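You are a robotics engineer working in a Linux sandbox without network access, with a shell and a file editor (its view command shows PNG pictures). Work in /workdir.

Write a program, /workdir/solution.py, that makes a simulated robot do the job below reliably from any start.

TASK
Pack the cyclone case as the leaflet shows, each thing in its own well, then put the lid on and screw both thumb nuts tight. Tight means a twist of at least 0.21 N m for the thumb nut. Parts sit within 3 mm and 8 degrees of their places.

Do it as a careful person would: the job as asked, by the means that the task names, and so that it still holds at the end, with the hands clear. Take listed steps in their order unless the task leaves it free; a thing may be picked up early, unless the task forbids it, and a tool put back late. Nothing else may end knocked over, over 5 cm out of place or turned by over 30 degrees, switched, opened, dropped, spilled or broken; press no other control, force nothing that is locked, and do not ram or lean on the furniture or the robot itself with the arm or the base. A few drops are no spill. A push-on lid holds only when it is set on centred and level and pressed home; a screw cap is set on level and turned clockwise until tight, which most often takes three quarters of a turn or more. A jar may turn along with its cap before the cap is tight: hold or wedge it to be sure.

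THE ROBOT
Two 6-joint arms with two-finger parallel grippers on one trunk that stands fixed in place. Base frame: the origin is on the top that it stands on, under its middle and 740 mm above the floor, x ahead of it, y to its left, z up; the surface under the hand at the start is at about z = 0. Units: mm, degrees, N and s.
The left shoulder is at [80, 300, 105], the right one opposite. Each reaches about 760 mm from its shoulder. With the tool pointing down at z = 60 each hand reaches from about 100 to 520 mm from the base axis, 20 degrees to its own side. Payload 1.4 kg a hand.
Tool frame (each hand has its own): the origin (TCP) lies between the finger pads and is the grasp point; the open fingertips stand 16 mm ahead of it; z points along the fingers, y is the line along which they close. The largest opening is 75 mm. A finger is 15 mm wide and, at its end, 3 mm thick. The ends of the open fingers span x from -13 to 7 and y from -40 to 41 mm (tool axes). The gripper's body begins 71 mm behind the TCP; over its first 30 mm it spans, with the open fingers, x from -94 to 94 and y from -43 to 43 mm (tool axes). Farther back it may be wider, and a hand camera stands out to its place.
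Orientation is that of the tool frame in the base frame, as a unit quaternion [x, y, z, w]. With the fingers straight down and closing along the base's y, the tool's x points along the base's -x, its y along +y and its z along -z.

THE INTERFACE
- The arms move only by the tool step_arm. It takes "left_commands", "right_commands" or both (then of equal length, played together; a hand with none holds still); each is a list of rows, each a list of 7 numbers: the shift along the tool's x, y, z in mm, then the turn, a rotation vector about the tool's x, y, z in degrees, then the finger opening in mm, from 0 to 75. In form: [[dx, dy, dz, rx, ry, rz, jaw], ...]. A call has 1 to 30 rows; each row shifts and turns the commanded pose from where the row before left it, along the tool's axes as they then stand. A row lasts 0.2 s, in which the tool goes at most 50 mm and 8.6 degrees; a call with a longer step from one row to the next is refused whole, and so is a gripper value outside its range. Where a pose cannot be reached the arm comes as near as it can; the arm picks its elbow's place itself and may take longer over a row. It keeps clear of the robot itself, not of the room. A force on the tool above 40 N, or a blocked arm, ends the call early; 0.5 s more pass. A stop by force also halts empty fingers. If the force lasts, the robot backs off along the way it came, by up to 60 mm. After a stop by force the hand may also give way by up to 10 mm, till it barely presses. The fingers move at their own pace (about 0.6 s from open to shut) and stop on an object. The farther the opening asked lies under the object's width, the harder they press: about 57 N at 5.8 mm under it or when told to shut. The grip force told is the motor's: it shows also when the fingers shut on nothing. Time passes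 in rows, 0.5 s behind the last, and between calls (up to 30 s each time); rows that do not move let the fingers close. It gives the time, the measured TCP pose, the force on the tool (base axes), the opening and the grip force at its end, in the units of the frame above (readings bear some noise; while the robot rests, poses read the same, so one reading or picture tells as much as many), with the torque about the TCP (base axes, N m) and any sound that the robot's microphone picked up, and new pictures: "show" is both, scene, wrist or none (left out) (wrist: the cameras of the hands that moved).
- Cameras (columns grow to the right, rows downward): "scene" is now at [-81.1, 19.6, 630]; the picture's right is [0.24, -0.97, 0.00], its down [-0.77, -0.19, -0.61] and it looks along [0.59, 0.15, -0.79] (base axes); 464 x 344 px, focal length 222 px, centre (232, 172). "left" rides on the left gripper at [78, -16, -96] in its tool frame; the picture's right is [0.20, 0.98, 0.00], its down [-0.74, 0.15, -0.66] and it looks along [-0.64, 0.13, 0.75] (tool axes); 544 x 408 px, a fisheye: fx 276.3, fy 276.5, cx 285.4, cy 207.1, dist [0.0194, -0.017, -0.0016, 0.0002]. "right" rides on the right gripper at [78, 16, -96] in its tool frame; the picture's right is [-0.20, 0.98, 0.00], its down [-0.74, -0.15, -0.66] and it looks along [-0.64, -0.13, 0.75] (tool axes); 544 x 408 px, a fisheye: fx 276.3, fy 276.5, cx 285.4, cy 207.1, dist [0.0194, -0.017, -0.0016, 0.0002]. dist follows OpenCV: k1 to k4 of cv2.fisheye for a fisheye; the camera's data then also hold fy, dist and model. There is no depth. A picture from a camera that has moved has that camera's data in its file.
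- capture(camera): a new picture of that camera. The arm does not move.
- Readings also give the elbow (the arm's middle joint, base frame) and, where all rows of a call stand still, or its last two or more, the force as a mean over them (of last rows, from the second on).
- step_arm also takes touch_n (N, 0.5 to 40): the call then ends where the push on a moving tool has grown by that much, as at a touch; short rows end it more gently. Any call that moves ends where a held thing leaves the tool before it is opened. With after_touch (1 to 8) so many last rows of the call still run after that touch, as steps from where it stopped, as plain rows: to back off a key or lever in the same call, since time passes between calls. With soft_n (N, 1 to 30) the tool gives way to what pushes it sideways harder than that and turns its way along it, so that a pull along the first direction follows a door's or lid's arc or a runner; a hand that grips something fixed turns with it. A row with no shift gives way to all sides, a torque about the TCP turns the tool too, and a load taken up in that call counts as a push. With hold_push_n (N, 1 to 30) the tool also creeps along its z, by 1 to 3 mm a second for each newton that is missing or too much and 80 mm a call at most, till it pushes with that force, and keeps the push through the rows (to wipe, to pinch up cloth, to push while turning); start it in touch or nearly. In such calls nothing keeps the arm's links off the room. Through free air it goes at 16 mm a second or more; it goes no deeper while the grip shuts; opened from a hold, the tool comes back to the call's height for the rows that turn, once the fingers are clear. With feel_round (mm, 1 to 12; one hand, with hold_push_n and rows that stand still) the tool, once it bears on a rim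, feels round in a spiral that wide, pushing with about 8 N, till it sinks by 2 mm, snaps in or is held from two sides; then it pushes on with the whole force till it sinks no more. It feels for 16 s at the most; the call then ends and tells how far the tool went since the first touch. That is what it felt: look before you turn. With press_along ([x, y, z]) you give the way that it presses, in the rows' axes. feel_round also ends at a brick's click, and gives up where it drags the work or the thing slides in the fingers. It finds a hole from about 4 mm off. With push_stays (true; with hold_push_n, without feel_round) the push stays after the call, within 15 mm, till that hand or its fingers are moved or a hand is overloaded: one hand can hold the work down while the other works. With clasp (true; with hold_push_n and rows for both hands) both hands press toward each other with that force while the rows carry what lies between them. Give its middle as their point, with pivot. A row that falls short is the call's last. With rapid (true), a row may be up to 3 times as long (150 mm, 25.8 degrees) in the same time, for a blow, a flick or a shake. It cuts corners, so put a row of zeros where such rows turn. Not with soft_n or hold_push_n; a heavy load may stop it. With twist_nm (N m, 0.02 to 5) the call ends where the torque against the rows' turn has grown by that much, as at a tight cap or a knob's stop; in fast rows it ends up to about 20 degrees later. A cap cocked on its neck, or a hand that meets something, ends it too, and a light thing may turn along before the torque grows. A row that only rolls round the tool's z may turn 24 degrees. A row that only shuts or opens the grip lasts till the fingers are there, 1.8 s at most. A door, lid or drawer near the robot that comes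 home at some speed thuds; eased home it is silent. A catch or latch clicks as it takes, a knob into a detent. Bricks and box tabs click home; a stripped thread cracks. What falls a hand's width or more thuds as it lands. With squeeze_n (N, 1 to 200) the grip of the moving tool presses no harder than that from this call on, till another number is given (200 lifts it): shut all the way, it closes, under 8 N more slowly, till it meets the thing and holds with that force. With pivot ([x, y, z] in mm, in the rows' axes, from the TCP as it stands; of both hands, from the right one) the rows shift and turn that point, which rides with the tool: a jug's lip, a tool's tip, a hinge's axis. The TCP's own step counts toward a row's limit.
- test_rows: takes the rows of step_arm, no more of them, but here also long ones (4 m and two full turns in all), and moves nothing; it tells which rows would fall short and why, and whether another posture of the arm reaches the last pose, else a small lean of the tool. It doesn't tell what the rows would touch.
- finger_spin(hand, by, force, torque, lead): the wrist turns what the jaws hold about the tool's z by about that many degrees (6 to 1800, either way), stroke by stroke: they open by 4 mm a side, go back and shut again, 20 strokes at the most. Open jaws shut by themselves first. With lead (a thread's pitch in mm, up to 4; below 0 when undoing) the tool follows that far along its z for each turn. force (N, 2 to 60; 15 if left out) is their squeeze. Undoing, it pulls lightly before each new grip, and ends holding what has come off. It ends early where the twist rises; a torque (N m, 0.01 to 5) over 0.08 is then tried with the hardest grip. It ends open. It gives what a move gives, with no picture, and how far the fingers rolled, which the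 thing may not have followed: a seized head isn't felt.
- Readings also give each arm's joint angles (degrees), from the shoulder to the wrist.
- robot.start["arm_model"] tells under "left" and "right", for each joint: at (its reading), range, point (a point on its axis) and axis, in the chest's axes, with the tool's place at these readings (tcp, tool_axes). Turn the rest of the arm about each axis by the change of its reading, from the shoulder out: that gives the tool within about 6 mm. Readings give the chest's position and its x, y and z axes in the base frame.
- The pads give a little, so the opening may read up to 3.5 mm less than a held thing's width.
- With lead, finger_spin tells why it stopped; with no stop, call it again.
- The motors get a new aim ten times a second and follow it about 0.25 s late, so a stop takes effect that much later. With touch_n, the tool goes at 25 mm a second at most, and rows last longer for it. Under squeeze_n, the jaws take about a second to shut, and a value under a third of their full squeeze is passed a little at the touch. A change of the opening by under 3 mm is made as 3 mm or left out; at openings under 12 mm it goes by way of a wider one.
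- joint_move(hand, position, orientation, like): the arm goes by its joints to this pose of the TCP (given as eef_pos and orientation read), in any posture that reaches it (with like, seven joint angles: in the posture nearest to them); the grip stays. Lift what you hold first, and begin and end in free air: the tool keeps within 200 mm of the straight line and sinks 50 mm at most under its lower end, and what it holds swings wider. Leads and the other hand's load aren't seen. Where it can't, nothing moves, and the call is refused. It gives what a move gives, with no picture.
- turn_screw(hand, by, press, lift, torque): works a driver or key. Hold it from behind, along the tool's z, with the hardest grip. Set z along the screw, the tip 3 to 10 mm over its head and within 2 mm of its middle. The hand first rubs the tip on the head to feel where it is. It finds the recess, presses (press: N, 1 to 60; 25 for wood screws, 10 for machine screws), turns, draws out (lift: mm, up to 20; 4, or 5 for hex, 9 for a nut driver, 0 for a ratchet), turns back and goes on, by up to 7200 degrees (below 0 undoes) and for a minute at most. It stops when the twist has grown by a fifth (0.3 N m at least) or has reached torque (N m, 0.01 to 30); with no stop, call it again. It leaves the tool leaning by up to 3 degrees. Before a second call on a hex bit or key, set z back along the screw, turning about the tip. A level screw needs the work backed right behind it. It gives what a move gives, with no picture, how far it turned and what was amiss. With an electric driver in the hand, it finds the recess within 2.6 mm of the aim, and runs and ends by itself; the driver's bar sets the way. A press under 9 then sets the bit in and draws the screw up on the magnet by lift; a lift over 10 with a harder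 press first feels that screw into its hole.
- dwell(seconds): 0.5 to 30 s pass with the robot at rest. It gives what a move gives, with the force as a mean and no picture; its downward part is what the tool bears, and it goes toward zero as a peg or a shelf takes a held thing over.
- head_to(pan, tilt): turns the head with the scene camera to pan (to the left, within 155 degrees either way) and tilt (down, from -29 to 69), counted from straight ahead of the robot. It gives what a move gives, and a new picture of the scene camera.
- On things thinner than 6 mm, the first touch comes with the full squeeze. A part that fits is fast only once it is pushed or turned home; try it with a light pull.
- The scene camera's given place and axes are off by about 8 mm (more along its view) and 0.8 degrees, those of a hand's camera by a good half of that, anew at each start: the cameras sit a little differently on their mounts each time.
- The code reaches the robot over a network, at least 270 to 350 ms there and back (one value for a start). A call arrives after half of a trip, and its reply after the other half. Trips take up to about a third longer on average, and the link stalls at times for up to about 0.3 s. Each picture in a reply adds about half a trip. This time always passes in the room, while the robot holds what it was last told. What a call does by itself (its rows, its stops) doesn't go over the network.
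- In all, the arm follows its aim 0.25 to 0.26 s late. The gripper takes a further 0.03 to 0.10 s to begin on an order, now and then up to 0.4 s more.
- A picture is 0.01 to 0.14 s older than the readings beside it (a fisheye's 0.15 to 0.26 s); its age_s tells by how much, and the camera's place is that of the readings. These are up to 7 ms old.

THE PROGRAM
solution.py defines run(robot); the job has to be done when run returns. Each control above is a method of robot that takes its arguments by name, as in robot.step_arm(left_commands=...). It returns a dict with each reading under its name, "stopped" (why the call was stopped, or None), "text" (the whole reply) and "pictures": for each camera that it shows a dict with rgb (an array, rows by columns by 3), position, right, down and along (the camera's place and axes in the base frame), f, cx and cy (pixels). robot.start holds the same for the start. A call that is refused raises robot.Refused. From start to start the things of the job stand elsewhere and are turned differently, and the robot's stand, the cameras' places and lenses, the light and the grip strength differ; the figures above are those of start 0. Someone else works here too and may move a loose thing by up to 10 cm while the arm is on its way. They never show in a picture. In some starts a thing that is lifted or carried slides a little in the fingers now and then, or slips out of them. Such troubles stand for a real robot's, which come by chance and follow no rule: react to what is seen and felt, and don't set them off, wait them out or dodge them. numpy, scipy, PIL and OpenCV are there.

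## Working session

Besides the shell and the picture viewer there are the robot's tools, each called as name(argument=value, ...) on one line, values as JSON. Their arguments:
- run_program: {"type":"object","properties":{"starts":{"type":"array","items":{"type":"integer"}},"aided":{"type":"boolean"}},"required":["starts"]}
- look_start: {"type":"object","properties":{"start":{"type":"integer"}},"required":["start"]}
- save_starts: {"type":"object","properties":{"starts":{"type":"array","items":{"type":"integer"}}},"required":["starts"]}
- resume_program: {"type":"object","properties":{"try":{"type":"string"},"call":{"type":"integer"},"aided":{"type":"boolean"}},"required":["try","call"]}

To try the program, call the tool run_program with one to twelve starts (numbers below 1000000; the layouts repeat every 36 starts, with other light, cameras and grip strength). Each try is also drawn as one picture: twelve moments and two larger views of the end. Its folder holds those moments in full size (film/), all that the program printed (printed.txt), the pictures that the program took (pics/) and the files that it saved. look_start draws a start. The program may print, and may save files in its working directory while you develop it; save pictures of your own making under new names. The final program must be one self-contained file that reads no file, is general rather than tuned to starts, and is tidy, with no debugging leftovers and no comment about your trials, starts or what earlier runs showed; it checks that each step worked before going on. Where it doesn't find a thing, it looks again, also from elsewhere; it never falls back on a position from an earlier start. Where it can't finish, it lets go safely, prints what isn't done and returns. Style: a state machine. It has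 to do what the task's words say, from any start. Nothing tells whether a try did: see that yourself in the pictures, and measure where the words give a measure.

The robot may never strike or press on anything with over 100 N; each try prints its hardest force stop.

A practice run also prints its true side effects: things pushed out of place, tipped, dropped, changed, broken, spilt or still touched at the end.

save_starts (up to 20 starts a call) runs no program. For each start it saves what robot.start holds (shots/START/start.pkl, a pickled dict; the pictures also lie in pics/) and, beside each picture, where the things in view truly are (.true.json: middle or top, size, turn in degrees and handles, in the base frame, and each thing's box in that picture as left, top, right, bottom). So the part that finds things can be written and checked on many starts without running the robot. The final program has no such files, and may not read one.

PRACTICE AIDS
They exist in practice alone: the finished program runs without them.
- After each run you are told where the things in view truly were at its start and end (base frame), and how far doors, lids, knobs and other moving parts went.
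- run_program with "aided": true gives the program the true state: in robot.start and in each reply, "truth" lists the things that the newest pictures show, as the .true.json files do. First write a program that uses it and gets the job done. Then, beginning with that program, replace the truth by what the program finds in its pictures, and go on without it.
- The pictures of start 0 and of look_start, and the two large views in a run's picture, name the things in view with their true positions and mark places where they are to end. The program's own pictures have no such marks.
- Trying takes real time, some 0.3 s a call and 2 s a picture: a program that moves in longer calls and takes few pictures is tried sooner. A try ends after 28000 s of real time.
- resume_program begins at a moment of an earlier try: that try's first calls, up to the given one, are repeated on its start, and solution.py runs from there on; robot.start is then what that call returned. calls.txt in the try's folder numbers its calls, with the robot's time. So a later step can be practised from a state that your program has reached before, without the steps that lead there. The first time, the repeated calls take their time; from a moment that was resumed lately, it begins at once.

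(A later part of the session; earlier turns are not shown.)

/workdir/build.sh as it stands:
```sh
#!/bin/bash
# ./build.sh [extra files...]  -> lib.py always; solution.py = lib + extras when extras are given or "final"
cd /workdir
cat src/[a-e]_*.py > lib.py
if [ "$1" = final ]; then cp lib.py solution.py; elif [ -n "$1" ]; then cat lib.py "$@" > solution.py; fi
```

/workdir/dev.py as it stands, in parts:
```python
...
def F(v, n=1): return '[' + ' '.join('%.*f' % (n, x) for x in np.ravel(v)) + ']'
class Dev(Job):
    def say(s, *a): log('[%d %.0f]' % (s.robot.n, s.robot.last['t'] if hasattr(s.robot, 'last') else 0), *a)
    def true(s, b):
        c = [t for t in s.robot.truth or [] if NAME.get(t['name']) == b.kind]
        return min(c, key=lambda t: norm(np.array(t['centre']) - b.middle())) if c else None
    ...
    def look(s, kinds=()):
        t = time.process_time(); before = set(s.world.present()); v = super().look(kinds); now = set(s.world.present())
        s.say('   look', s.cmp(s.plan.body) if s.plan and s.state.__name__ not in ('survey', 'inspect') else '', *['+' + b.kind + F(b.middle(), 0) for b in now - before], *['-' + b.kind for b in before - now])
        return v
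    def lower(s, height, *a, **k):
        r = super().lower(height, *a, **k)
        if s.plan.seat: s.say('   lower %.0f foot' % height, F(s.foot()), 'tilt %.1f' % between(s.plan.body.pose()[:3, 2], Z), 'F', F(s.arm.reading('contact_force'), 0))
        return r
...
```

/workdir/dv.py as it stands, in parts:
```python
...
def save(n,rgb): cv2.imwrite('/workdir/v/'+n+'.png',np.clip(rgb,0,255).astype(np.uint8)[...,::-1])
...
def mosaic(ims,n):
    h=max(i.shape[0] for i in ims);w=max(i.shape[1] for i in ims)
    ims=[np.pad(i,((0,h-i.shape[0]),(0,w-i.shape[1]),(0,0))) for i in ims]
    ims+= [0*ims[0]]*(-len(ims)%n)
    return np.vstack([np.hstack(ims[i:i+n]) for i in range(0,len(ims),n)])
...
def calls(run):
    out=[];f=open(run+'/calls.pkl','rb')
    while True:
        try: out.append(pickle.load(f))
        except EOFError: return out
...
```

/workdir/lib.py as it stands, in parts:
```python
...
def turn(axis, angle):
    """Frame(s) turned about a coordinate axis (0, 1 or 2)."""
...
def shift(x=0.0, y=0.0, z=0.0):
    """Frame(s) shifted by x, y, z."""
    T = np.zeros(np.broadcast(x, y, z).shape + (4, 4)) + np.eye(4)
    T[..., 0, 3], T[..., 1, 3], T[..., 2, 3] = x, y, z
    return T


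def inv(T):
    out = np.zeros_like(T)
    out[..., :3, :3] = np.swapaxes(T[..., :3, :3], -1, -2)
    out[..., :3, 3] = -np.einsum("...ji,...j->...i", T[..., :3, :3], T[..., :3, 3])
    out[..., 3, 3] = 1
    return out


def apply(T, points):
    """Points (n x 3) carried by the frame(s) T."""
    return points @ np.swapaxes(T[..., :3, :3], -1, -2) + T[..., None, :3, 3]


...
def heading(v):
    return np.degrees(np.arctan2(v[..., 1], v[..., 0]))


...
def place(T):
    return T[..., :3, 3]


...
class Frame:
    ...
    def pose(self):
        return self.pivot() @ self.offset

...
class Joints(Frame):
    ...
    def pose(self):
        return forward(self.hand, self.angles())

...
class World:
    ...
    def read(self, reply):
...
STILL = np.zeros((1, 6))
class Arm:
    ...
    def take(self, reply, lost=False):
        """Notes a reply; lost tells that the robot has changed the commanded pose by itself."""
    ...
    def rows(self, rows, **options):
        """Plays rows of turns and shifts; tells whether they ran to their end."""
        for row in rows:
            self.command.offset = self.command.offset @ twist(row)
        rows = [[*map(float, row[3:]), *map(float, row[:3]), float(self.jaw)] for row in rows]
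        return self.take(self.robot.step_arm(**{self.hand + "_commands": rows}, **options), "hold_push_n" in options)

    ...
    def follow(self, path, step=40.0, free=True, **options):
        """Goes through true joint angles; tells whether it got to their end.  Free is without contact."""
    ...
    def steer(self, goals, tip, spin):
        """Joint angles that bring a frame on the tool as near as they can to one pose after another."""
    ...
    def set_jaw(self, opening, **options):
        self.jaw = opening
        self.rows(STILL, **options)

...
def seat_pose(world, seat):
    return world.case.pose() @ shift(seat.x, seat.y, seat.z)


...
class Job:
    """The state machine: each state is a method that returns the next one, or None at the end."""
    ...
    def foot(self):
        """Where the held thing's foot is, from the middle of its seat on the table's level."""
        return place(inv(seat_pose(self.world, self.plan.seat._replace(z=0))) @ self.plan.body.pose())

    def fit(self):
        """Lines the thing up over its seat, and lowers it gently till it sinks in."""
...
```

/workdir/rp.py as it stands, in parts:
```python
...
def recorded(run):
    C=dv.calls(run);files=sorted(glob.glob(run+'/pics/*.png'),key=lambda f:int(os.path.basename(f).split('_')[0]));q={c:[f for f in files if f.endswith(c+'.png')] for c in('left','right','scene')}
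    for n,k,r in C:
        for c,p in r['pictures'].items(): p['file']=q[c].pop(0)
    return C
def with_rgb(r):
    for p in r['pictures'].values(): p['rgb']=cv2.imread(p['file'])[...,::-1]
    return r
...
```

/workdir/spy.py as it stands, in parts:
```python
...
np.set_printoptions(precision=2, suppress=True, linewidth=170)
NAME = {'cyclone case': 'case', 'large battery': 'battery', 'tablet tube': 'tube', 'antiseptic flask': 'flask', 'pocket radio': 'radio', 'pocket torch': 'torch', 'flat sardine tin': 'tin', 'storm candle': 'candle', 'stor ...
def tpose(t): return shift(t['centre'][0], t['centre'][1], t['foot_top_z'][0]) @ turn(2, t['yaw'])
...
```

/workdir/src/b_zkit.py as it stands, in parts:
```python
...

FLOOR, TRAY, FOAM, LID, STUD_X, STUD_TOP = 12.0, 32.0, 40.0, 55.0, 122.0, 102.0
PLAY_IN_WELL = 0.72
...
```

View /workdir/runs/019_start2/film.png

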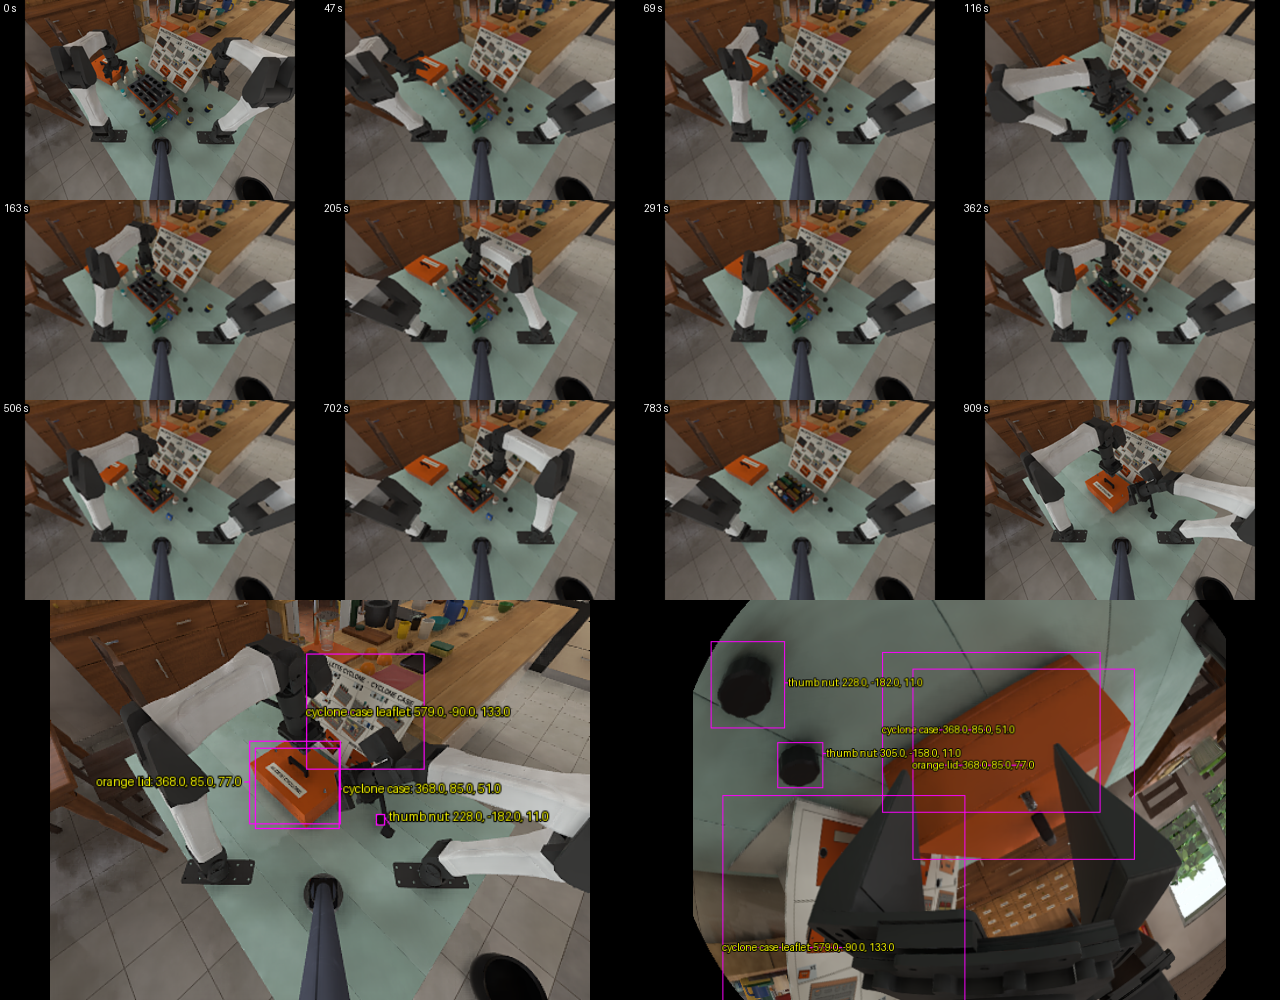

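```bash
cd /workdir; python - <<'E'
from dv import *
C=calls('runs/019_start2')
for i in (0,1,10,20,32,44):
    print(i,[(t['name']) for t in C[i][2].get('truth') or []][:30])
for t in C[-1][2]['truth']: print(t)
E
tail -5 runs/019_start2/calls.txt | cut -c1-200; python rp.py 019 446 460 449,452,459,460 2 | tail -3
```

```text
0 ['cyclone case', 'large battery', 'large battery', 'large battery', 'large battery', 'tablet tube', 'antiseptic flask', 'pocket radio', 'pocket torch', 'flat sardine tin', 'flat sardine tin', 'storm candle', 'storm candle', 'storm candle', 'storm matchbox', 'bandage roll']
1 ['cyclone case', 'large battery', 'large battery', 'large battery', 'large battery', 'tablet tube', 'antiseptic flask', 'pocket radio', 'pocket torch', 'flat sardine tin', 'flat sardine tin', 'storm candle', 'storm candle', 'storm candle', 'storm matchbox', 'bandage roll']
10 ['cyclone case', 'large battery', 'large battery', 'large battery', 'large battery', 'tablet tube', 'antiseptic flask', 'pocket radio', 'pocket torch', 'flat sardine tin', 'flat sardine tin', 'storm candle', 'storm candle', 'storm candle', 'storm matchbox', 'bandage roll']
20 ['cyclone case', 'large battery', 'large battery', 'large battery', 'large battery', 'tablet tube', 'antiseptic flask', 'pocket radio', 'pocket torch', 'flat sardine tin', 'flat sardine tin', 'storm candle', 'storm candle', 'storm candle', 'storm matchbox', 'bandage roll']
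32 ['cyclone case', 'large battery', 'large battery', 'large battery', 'large battery', 'tablet tube', 'antiseptic flask', 'pocket radio', 'pocket torch', 'flat sardine tin', 'flat sardine tin', 'storm candle', 'storm candle', 'storm candle', 'storm matchbox', 'bandage roll']
44 ['cyclone case', 'large battery', 'large battery', 'large battery', 'large battery', 'tablet tube', 'antiseptic flask', 'pocket radio', 'pocket torch', 'flat sardine tin', 'flat sardine tin', 'storm candle', 'storm candle', 'storm candle', 'storm matchbox', 'bandage roll']
{'name': 'cyclone case', 'centre': [368.0, 85.0, 51.0], 'size': [280.0, 200.0, 102.0], 'yaw': -135.0, 'tilt': 0, 'foot_top_z': [0.0, 102.0]}
{'name': 'large battery', 'centre': [434.0, 52.0, 43.0], 'size': [33.0, 33.0, 61.0], 'yaw': -143.0, 'tilt': 0, 'foot_top_z': [12.0, 73.0]}
{'name': 'large battery', 'centre': [498.0, 114.0, 43.0], 'size': [33.0, 33.0, 61.0], 'yaw': 69.0, 'tilt': 0, 'foot_top_z': [12.0, 73.0]}
{'name': 'large battery', 'centre': [403.0, 20.0, 43.0], 'size': [33.0, 33.0, 61.0], 'yaw': 124.0, 'tilt': 0, 'foot_top_z': [12.0, 73.0]}
{'name': 'large battery', 'centre': [465.0, 83.0, 43.0], 'size': [33.0, 33.0, 61.0], 'yaw': 118.0, 'tilt': 0, 'foot_top_z': [12.0, 73.0]}
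{'name': 'tablet tube', 'centre': [374.0, -10.0, 45.0], 'size': [24.0, 24.0, 66.0], 'yaw': -71.0, 'tilt': 0, 'foot_top_z': [12.0, 78.0]}
{'name': 'antiseptic flask', 'centre': [342.0, -42.0, 45.0], 'size': [28.0, 28.0, 65.0], 'yaw': -23.0, 'tilt': 0, 'foot_top_z': [12.0, 77.0]}
{'name': 'pocket radio', 'centre': [424.0, 111.0, 43.0], 'size': [96.0, 28.0, 62.0], 'yaw': -135.0, 'tilt': 0, 'foot_top_z': [12.0, 74.0]}
{'name': 'pocket torch', 'centre': [343.0, 31.0, 41.0], 'size': [100.0, 29.0, 29.0], 'yaw': -135.0, 'tilt': 0, 'foot_top_z': [26.0, 55.0]}
{'name': 'flat sardine tin', 'centre': [390.0, 142.0, 42.0], 'size': [102.0, 24.0, 60.0], 'yaw': -135.0, 'tilt': 0, 'foot_top_z': [12.0, 72.0]}
{'name': 'flat sardine tin', 'centre': [310.0, 64.0, 42.0], 'size': [102.0, 24.0, 60.0], 'yaw': 45.0, 'tilt': 0, 'foot_top_z': [12.0, 72.0]}
{'name': 'storm candle', 'centre': [361.0, 177.0, 41.0], 'size': [30.0, 30.0, 58.0], 'yaw': -46.0, 'tilt': 0, 'foot_top_z': [12.0, 70.0]}
{'name': 'storm candle', 'centre': [327.0, 144.0, 41.0], 'size': [30.0, 30.0, 58.0], 'yaw': -18.0, 'tilt': 0, 'foot_top_z': [12.0, 70.0]}
{'name': 'storm candle', 'centre': [393.0, 211.0, 41.0], 'size': [30.0, 30.0, 58.0], 'yaw': 131.0, 'tilt': 0, 'foot_top_z': [12.0, 70.0]}
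{'name': 'storm matchbox', 'centre': [287.0, 105.0, 39.0], 'size': [37.0, 16.0, 54.0], 'yaw': 45.0, 'tilt': 0, 'foot_top_z': [12.0, 66.0]}
{'name': 'bandage roll', 'centre': [246.0, 63.0, 39.0], 'size': [36.0, 36.0, 54.0], 'yaw': 108.0, 'tilt': 0, 'foot_top_z': [12.0, 66.0]}
456 903.0 s step_arm
457 904.3 s step_arm
458 906.0 s step_arm
459 907.0 s step_arm
460 908.5 s step_arm
[460 908]    look lid loose fit 3.1 42/68 
[460 908] release > choose  cpu 1
[460 908] choose > approach nut right cost 8 lean 0 open 53 at [229 -184 10] -> (122.0, 0) cpu 1
```

View /workdir/v/o.png

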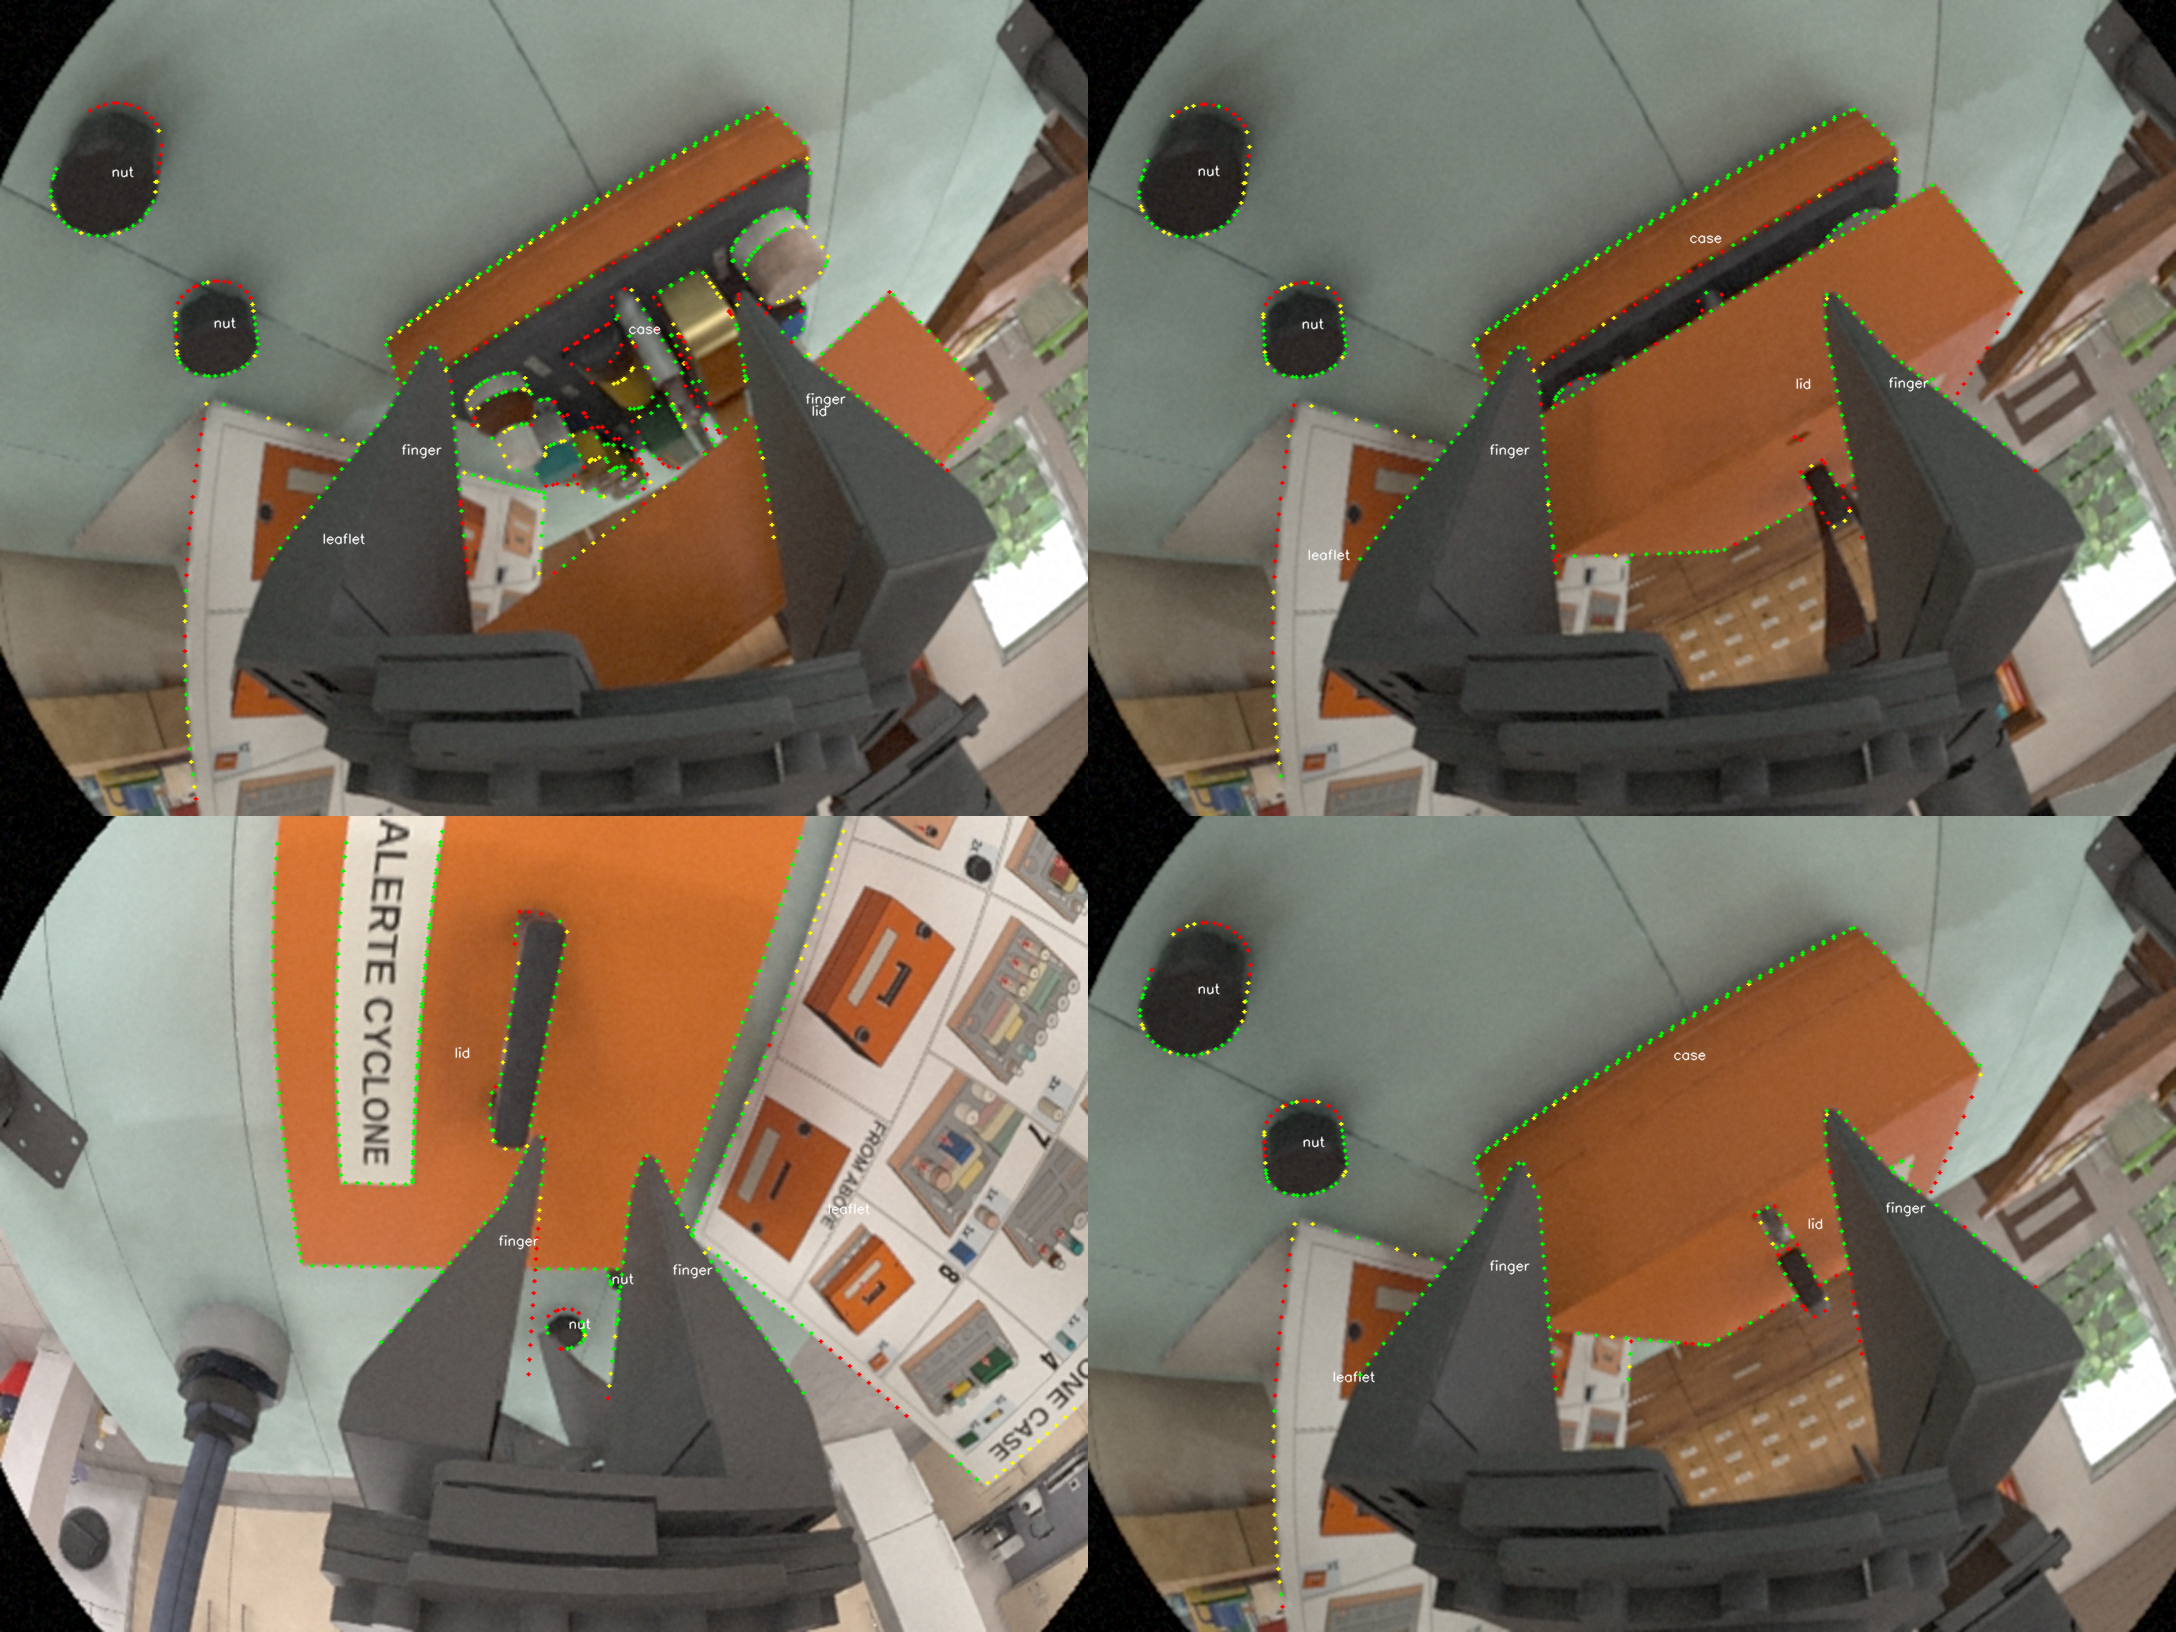

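```bash
cd /workdir; sed -i 's/= 12.0, 32.0, 40.0, 55.0, 122.0, 102.0/= 12.0, 34.0, 40.0, 55.0, 122.0, 102.0/' src/b_zkit.py
sed -i "s/'orange lid': 'lid'}/'orange lid': 'lid', 'thumb nut': 'nut'}/" spy.py dv.py
cat > x6.py <<'E'
RESUME=('018',416,'choose')
STOP_AT=lambda j: j.robot.n>580 or sum(j.setbacks.values())>8
def note(s,what):
    b=s.plan.body;t=s.true(b);c=s.true(s.world.case);r=s.robot.last;h=s.arm.hand
    loc=apply(inv(tpose(c)),np.array([t['centre']]))[0]
    s.say('  ',what,'true',F(loc),'z',t['foot_top_z'],'yaw',t['yaw'],'tilt',t['tilt'],'case',c['centre'][:2],c['yaw'],'| foot',F(s.foot()),'F',r[h+'_contact_force'],'M',r[h+'_moment'],'w',r[h+'_width'],r[h+'_finger_force'],'roll',r[h+'_joint angles'][6],r['stopped'],r['text'].split('right_elbow')[-1][25:300])
def nutfit(s):
    body,seat,arm=s.plan.body,s.plan.seat,s.arm
    if seat.kind!='nut': return Job.fit(s)
    arm.rows(STILL,show='scene');s.say([t for t in s.robot.truth if t['name'] in('thumb nut','orange lid')])
    s.lower(seat.mouth+7,1);s.look();note(s,'hover')
    s.lower(seat.mouth+5,0.8,2);s.look();note(s,'trim')
    for z in (-1,-5,-10):
        s.lower(seat.mouth+z,1,free=False,step=10);note(s,'down %d'%z)
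    s.look();note(s,'looked')
    tip=inv(arm.pose())@body.pose()
    def spin(by,z,**k):
        here=arm.pose()@tip;yaw=heading(here[:3,0]);axis=place(seat_pose(s.world,seat._replace(z=0)))
        goals=[shift(*axis[:2],axis[2]+z)@turn(2,yaw-a) for a in np.linspace(0,by,2+int(abs(by)/15))[1:]]
        return arm.follow(arm.steer(goals,tip,1.0),free=False,**k)
    for k in range(2):
        spin(30,seat.mouth-10,twist_nm=0.3);note(s,'turn')
    arm.set_jaw(45);note(s,'open')
    z=s.foot()[2];spin(-60,z);note(s,'back')
    s.look();note(s,'looked')
    for k in range(4):
        r=s.robot.finger_spin(hand=arm.hand,by=360,force=15,torque=0.35,lead=2.0);arm.take(r,True);note(s,'spin')
    arm.set_jaw(45);s.look()
    return None
nutfit.__name__='fit';Dev.fit=nutfit
E
./build.sh spy.py dev.py x6.py
```

```text
(no output)
```

resume_program(try="018_start2", call=416, aided=true)

```text
start 2: the program ran to its end; ended at 996 s after 81 calls; force stops 0; side effects: case lid is still touched; picture: runs/020_start2/film.png
truly, at the start (base frame, mm): cyclone case middle [368.0, 85.0, 51.0], turned -135.0 degrees; large battery middle [230.0, -293.0, 31.0], turned 99.0 degrees; large battery middle [457.0, -19.0, 31.0], turned -28.0 degrees; large battery middle [186.0, 119.0, 31.0], turned 160.0 degrees; large battery middle [144.0, -164.0, 31.0], turned -14.0 degrees; tablet tube middle [339.0, 264.0, 33.0], turned -139.0 degrees; antiseptic flask middle [688.0, 221.0, 33.0], turned -5.0 degrees; pocket radio middle [114.0, 14.0, 31.0], turned -50.0 degrees; pocket torch middle [155.0, 50.0, 15.0], turned -45.0 degrees; flat sardine tin middle [583.0, 183.0, 30.0], turned -136.0 degrees; flat sardine tin middle [230.0, -74.0, 30.0], turned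 -135.0 degrees; storm candle middle [528.0, 215.0, 29.0], turned -93.0 degrees; storm candle middle [465.0, 282.0, 29.0], turned -24.0 degrees; storm candle middle [403.0, 336.0, 29.0], turned 147.0 degrees; storm matchbox middle [171.0, -45.0, 27.0], turned -127.0 degrees; bandage roll middle [287.0, -89.0, 27.0], turned 44.0 degrees
truly, at the end (base frame, mm): cyclone case middle [368.0, 85.0, 51.0], turned -135.0 degrees; orange lid middle [368.0, 84.0, 77.0], turned -135.0 degrees; thumb nut middle [310.0, -30.0, 103.0], turned -164.0 degrees; thumb nut middle [305.0, -158.0, 11.0], turned 16.0 degrees; cyclone case leaflet middle [579.0, -90.0, 133.0], turned -136.0 degrees
packed 16 tight 0 setbacks 5 calls 497
```

```bash
cd /workdir; tail -n +30 runs/020_start2/log.txt | cut -c1-520 | head -70
```

```text
[448 888]    look lid held fit 2.9 227/261 
[448 888] carry > watch  cpu 0
[451 896]    look lid held fit 3.0 229/260 err [-1.1 0.4 -0.5] tilt 7/7
[451 896] watch > fit  cpu 1
[452 898]    lower 57 foot [-1.6 1.8 55.9] tilt 0.1 F [-6 6 -7]
[454 900]    look lid held fit 3.0 228/260 err [-1.3 -0.7 -0.6] tilt 0/0
[456 903]    lower 55 foot [-0.4 1.3 56.0] tilt 0.3 F [4 -4 -2]
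[457 904]    lower 38 foot [0.4 1.3 41.2] tilt 0.3 F [2 -2 -1]
[457 904] fit > sink  cpu 1
[458 905]    lower 35 foot [0.5 1.3 40.9] tilt 0.2 F [4 -6 2]
[459 906]    lower 35 foot [0.5 1.3 40.8] tilt 0.2 F [3 -2 0]
[460 907]    lower 35 foot [-0.1 0.9 38.3] tilt 0.1 F [2 -2 -2]
[460 907] sink > release  cpu 0
[464 913]    look lid loose fit 2.9 46/74 err [-0.3 -0.6 -0.9] tilt 1/0
[464 913] release > choose  cpu 1
[464 913] choose > approach nut right cost 8 lean 0 open 53 at [229 -184 10] -> (122.0, 0) cpu 1
[468 927]    look nut loose fit 2.8 35/49 err [0.6 1.7 -1.3] tilt 0/0
[469 929]    reach [0.6 -0.3 -0.1 0.5 1.8 1.8]
[470 930]    look nut loose fit 2.9 28/48 err [0.7 1.7 -1.3] tilt 0/0
[471 932]    reach [0.1 -0.1 0.1 0.4 0.1 0.6]
[471 932] approach > grip  cpu 0
[472 934] grip > lift 30.8 cpu 0
[474 937]    look nut held fit 2.4 23/42 err [-0.6 0.4 3.0] tilt 44/1
[474 937] lift > carry  cpu 0
[476 943]    look nut held fit 2.9 27/42 err [0.7 -0.7 -0.5] tilt 0/43
[476 943] carry > fit  cpu 0
[477 944] [{'name': 'orange lid', 'centre': [368.0, 84.0, 77.0], 'size': [280.0, 200.0, 87.0], 'yaw': -135.0, 'tilt': 0, 'foot_top_z': [33.0, 120.0]}, {'name': 'thumb nut', 'centre': [284.0, 0.0, 137.0], 'size': [32.0, 32.0, 22.0], 'yaw': -40.0, 'tilt': 43, 'foot_top_z': [116.0, 158.0]}, {'name': 'thumb nut', 'centre': [305.0, -158.0, 11.0], 'size': [32.0, 32.0, 22.0], 'yaw': 16.0, 'tilt': 0, 'foot_top_z': [0.0, 22.0]}]
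[478 945]    lower 109 foot [-1.8 0.1 107.4] tilt 0.3 F [-0 4 2]
[479 946]    look nut held fit 2.8 25/42 err [0.9 -1.0 -0.5] tilt 0/44
[479 946]    hover true [119.5 0.7 117.0] z [96.0, 137.0] yaw -40.0 tilt 44 case [368.0, 85.0] -135.0 | foot [-1.6 -0.2 106.8] F [-0.7, 1.7, 1.9] M [-0.03, 0.01, 0.01] w 30.8 30.4 roll -73.6 None ight joints allow a turn about the tool's z of: [200.0, -40.0]
chest position: [0.1, 0.0, 104.9]
chest axes: [[1.0, 0.0, 0.0], [0.0, 1.0, 0.0], [0.0, 0.0, 1.0]]
head pan, tilt: [1.2, 58.1]
[481 949]    lower 107 foot [-0.3 0.5 106.5] tilt 0.3 F [-0 4 0]
[482 950]    look nut held fit 2.9 26/43 err [1.3 -1.2 0.2] tilt 0/44
[482 950]    trim true [120.2 1.4 116.0] z [95.0, 137.0] yaw -40.0 tilt 44 case [368.0, 85.0] -135.0 | foot [-0.5 0.3 106.5] F [0.5, 4.9, -0.3] M [-0.03, -0.03, 0.04] w 30.8 30.1 roll -73.4 None ight joints allow a turn about the tool's z of: [200.0, -40.0]
chest position: [0.1, 0.0, 104.9]
chest axes: [[1.0, 0.0, 0.0], [0.0, 1.0, 0.0], [0.0, 0.0, 1.0]]
head pan, tilt: [1.2, 58.1]
[483 952]    lower 101 foot [-1.0 1.4 104.3] tilt 0.3 F [-0 -0 2]
[483 952]    down -1 true [120.9 2.1 114.0] z [93.0, 135.0] yaw -41.0 tilt 44 case [368.0, 85.0] -135.0 | foot [-1.0 1.4 104.3] F [-0.3, -0.5, 2.5] M [-0.07, 0.06, 0.05] w 30.8 30.3 roll -73.0 None ight joints allow a turn about the tool's z of: [200.0, -40.0]
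chest position: [0.1, 0.0, 104.9]
chest axes: [[1.0, 0.0, 0.0], [0.0, 1.0, 0.0], [0.0, 0.0, 1.0]]
head pan, tilt: [1.2, 58.1]
[484 953]    lower 97 foot [-1.1 0.1 104.1] tilt 0.6 F [-2 5 5]
[484 953]    down -5 true [120.9 2.1 114.0] z [93.0, 135.0] yaw -42.0 tilt 44 case [368.0, 85.0] -135.0 | foot [-1.1 0.1 104.1] F [-1.6, 4.8, 4.9] M [-0.05, 0.18, 0.03] w 30.8 30.2 roll -72.7 None ight joints allow a turn about the tool's z of: [200.0, -40.0]
chest position: [0.1, 0.0, 104.9]
chest axes: [[1.0, 0.0, 0.0], [0.0, 1.0, 0.0], [0.0, 0.0, 1.0]]
head pan, tilt: [1.2, 58.1]
[485 954]    lower 92 foot [-1.3 0.8 103.8] tilt 1.3 F [-2 3 6]
[485 954]    down -10 true [120.9 2.1 114.0] z [93.0, 135.0] yaw -41.0 tilt 45 case [368.0, 85.0] -135.0 | foot [-1.3 0.8 103.8] F [-2.1, 3.4, 6.5] M [-0.08, 0.11, -0.03] w 30.8 30.0 roll -72.7 None ight joints allow a turn about the tool's z of: [200.0, -40.0]
chest position: [0.1, 0.0, 104.9]
chest axes: [[1.0, 0.0, 0.0001], [0.0, 1.0, 0.0], [-0.0001, 0.0, 1.0]]
head pan, tilt: [1.2, 58.1]
[486 955]    look nut held fit 2.7 26/43 err [0.8 -1.4 0.2] tilt 1/45
[486 955]    looked true [120.9 2.1 114.0] z [93.0, 135.0] yaw -41.0 tilt 45 case [368.0, 85.0] -135.0 | foot [-0.4 1.0 104.4] F [-0.4, 2.4, 5.9] M [-0.04, 0.12, 0.01] w 30.8 29.8 roll -72.7 None ight joints allow a turn about the tool's z of: [200.0, -40.0]
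chest position: [0.1, 0.0, 104.9]
chest axes: [[1.0, 0.0, 0.0001], [0.0, 1.0, 0.0], [-0.0001, 0.0, 1.0]]
head pan, tilt: [1.2, 58.1]
[487 957]    turn true [122.3 3.5 114.0] z [92.0, 136.0] yaw -68.0 tilt 41 case [368.0, 85.0] -135.0 | foot [1.1 3.0 105.1] F [-3.3, -1.3, 3.5] M [0.04, 0.0, 0.06] w 30.8 30.1 roll -49.3 None right joints allow a turn about the tool's z of: [0.0, -70.0]
chest position: [0.1, 0.0, 104.9]
chest axes: [[1.0, 0.0, 0.0], [0.0, 1.0, 0.0], [0.0, 0.0, 1.0]]
head pan, tilt: [1.2, 58.1]
[488 959]    turn true [125.2 4.9 113.0] z [91.0, 135.0] yaw -86.0 tilt 34 case [368.0, 85.0] -135.0 | foot [1.9 3.8 103.9] F [-5.0, -4.0, 2.4] M [0.06, -0.1, 0.06] w 30.8 30.9 roll -36.2 None right joints allow a turn about the tool's z of: [10.0, -80.0]
chest position: [0.1, 0.0, 104.9]
chest axes: [[1.0, 0.0, 0.0001], [0.0, 1.0, 0.0], [-0.0001, 0.0, 1.0]]
head pan, tilt: [1.2, 58.1]
[489 960]    open true [134.4 32.5 103.0] z [81.0, 125.0] yaw -151.0 tilt 84 case [368.0, 85.0] -135.0 | foot [-0.8 1.3 98.9] F [-2.0, -0.2, 1.5] M [-0.09, -0.01, 0.0] w 44.7 0.0 roll -35.8 None right joints allow a turn about the tool's z of: [10.0, -80.0]
chest position: [0.1, 0.0, 104.9]
chest axes: [[1.0, 0.0, 0.0], [0.0, 1.0, 0.0], [0.0, 0.0, 1.0]]
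```

```bash
cd /workdir; tail -n 8 runs/020_start2/log.txt | cut -c1-100 >/dev/null; grep -E "spin|back" runs/020_start2/log.txt | cut -c1-600 | head -6; python - <<'E'
exec(open('rp.py').read().split("if __name__")[0])
C=recorded('runs/020_start2')
ims=[]
for n in (468,470,474,476,479,486):
    r=with_rgb(C[n-416][2]);p=r['pictures']['right']['rgb']
    ims.append(cv2.resize(dv.gam(p[110:290,190:410],.55),None,fx=3,fy=3,interpolation=cv2.INTER_CUBIC))
dv.save('o',dv.mosaic(ims,3))
print(C[491-416][2]['text'][-900:]);print(C[492-416][2]['text'][-900:])
E
```

```text
[443 878] SETBACK lift Setback('out of reach')
[490 963]    back true [129.4 38.9 104.0] z [81.0, 127.0] yaw -167.0 tilt 90 case [368.0, 85.0] -135.0 | foot [0.7 0.1 99.7] F [-0.1, 2.5, 1.6] M [-0.02, -0.05, -0.06] w 44.8 0.0 roll -100.5 None ight joints allow a turn about the tool's z of: [230.0, -10.0]
[492 986]    spin true [122.3 40.3 103.0] z [81.0, 125.0] yaw -164.0 tilt 84 case [368.0, 85.0] -135.0 | foot [6.3 2.8 101.8] F [-1.1, 1.0, 2.8] M [0.0, -0.01, -0.02] w 0.0 29.9 roll -23.6 the grip shut on nothing hest position: [0.1, 0.0, 104.9]
[493 988]    spin true [122.3 40.3 103.0] z [81.0, 125.0] yaw -164.0 tilt 84 case [368.0, 85.0] -135.0 | foot [6.3 2.8 101.9] F [-2.0, -0.2, 0.2] M [0.02, -0.04, -0.03] w 0.0 29.5 roll -23.6 the jaws are shut, and hold nothing hest position: [0.1, 0.0, 104.9]
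[494 990]    spin true [122.3 40.3 103.0] z [81.0, 125.0] yaw -164.0 tilt 84 case [368.0, 85.0] -135.0 | foot [6.3 2.8 101.9] F [-2.0, -0.7, 0.8] M [0.02, -0.03, 0.01] w 0.0 30.1 roll -23.6 the jaws are shut, and hold nothing hest position: [0.1, 0.0, 104.9]
[495 993]    spin true [122.3 40.3 103.0] z [81.0, 125.0] yaw -164.0 tilt 84 case [368.0, 85.0] -135.0 | foot [6.3 2.8 101.9] F [-1.3, -0.6, -0.1] M [0.03, -0.02, 0.0] w 0.0 29.8 roll -23.6 the jaws are shut, and hold nothing hest position: [0.1, 0.0, 104.9]
t: 964.4
left_eef_pos: [127.2, 489.3, 234.6]
left_orientation: [-0.594, 0.779, 0.108, 0.168]
left_contact_force: [-1.0, 0.7, 0.2]
left_mean force: [0.11, 0.62, 0.5]
left_moment: [-0.01, 0.08, -0.06]
left_width: 23.8
left_finger_force: 0.1
left_joint angles: [-71.7, -20.8, 0.0, 95.9, 81.9, 89.4, 3.2]
left_elbow: [36.8, 229.8, 352.1]
right_eef_pos: [279.1, -1.4, 105.6]
right_orientation: [0.938, -0.055, 0.343, 0.004]
right_contact_force: [-0.6, 2.9, 0.3]
right_mean force: [0.12, 3.42, 0.17]
right_moment: [-0.01, -0.04, -0.03]
right_width: 44.8
right_finger_force: 0.1
right_joint angles: [75.8, 11.5, 0.0, 112.2, 47.8, 129.4, -100.5]
right_elbow: [77.9, -228.9, 363.9]
right joints allow a turn about the tool's z of: [230.0, -10.0]
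chest position: [0.1, 0.0, 104.9]
chest axes: [[1.0, 0.0, 0.0], [0.0, 1.0, 0.0], [0.0, 0.0, 1.0]]
head pan, tilt: [1.2, 58.1]
t: 985.5
left_eef_pos: [127.3, 489.3, 234.5]
left_orientation: [-0.595, 0.778, 0.108, 0.168]
left_contact_force: [-0.3, 0.5, -0.1]
left_mean force: [0.17, 0.15, 0.56]
left_moment: [0.0, 0.04, -0.02]
left_width: 23.8
left_finger_force: 0.1
left_joint angles: [-71.7, -20.9, 0.0, 96.0, 81.9, 89.3, 3.2]
left_elbow: [36.8, 229.8, 352.1]
right_eef_pos: [272.7, -14.2, 107.0]
right_orientation: [0.679, -0.653, 0.258, -0.216]
right_contact_force: [-1.1, 1.0, 2.8]
right_mean force: [-1.21, 0.96, 1.5]
right_moment: [0.0, -0.01, -0.02]
right_width: 0.0
right_finger_force: 29.9
right_joint angles: [72.4, 16.1, 0.0, 99.9, 53.1, 128.0, -23.6]
right_elbow: [87.9, -211.0, 359.1]
chest position: [0.1, 0.0, 104.9]
chest axes: [[1.0, 0.0, 0.0], [0.0, 1.0, 0.0], [0.0, 0.0, 1.0]]
head pan, tilt: [1.2, 58.1]
fingers rolled: 39.0
strokes: 1
stopped: the grip shut on nothing
```

View /workdir/v/o.png

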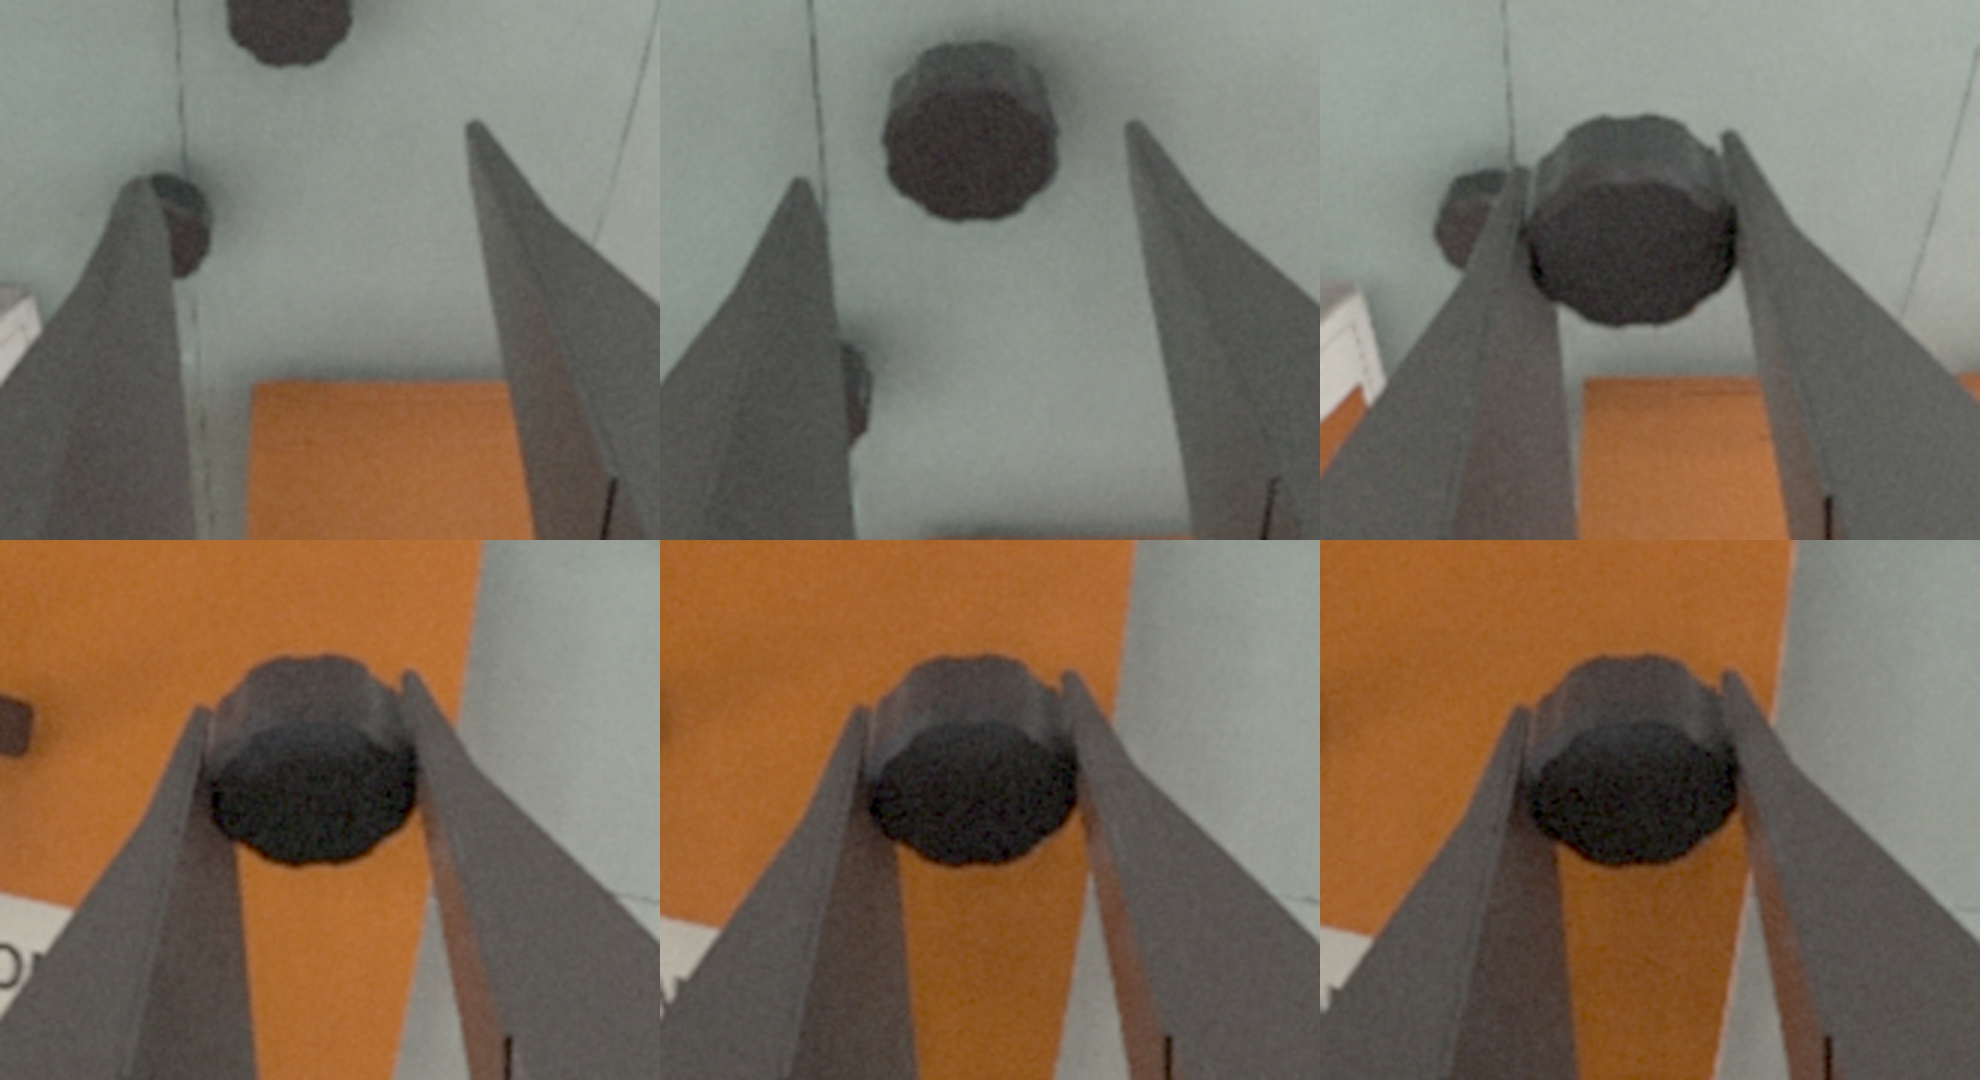

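```bash
cd /workdir; python - <<'E'
exec(open('rp.py').read().split("if __name__")[0])
C=recorded('runs/020_start2');D=recorded('runs/019_start2')
ims=[]
def crop(p,x,y,s=6,h=50): return cv2.resize(dv.gam(np.pad(p,((h,h),(h,h),(0,0)))[y:y+2*h,x:x+2*h]*1.3,.5),None,fx=s,fy=s,interpolation=cv2.INTER_CUBIC)
p=np.mean([with_rgb(D[n-416][2])['pictures']['right']['rgb'] for n in(449,452,460)],0)
ims=[crop(p,55,85),crop(p,108,165)]
p=with_rgb(C[-1][2])['pictures']['right']['rgb'];ims.append(cv2.resize(dv.gam(p,.6),None,fx=1.47,fy=1.47)[:600])
dv.save('o',np.hstack(ims))
E
ls runs/020_start2/film | head -20
```

```text
00_824s.png
01_824s.png
02_869s.png
03_869s.png
04_919s.png
05_919s.png
06_944s.png
07_944s.png
08_994s.png
09_994s.png
10_996s.png
11_996s.png
```

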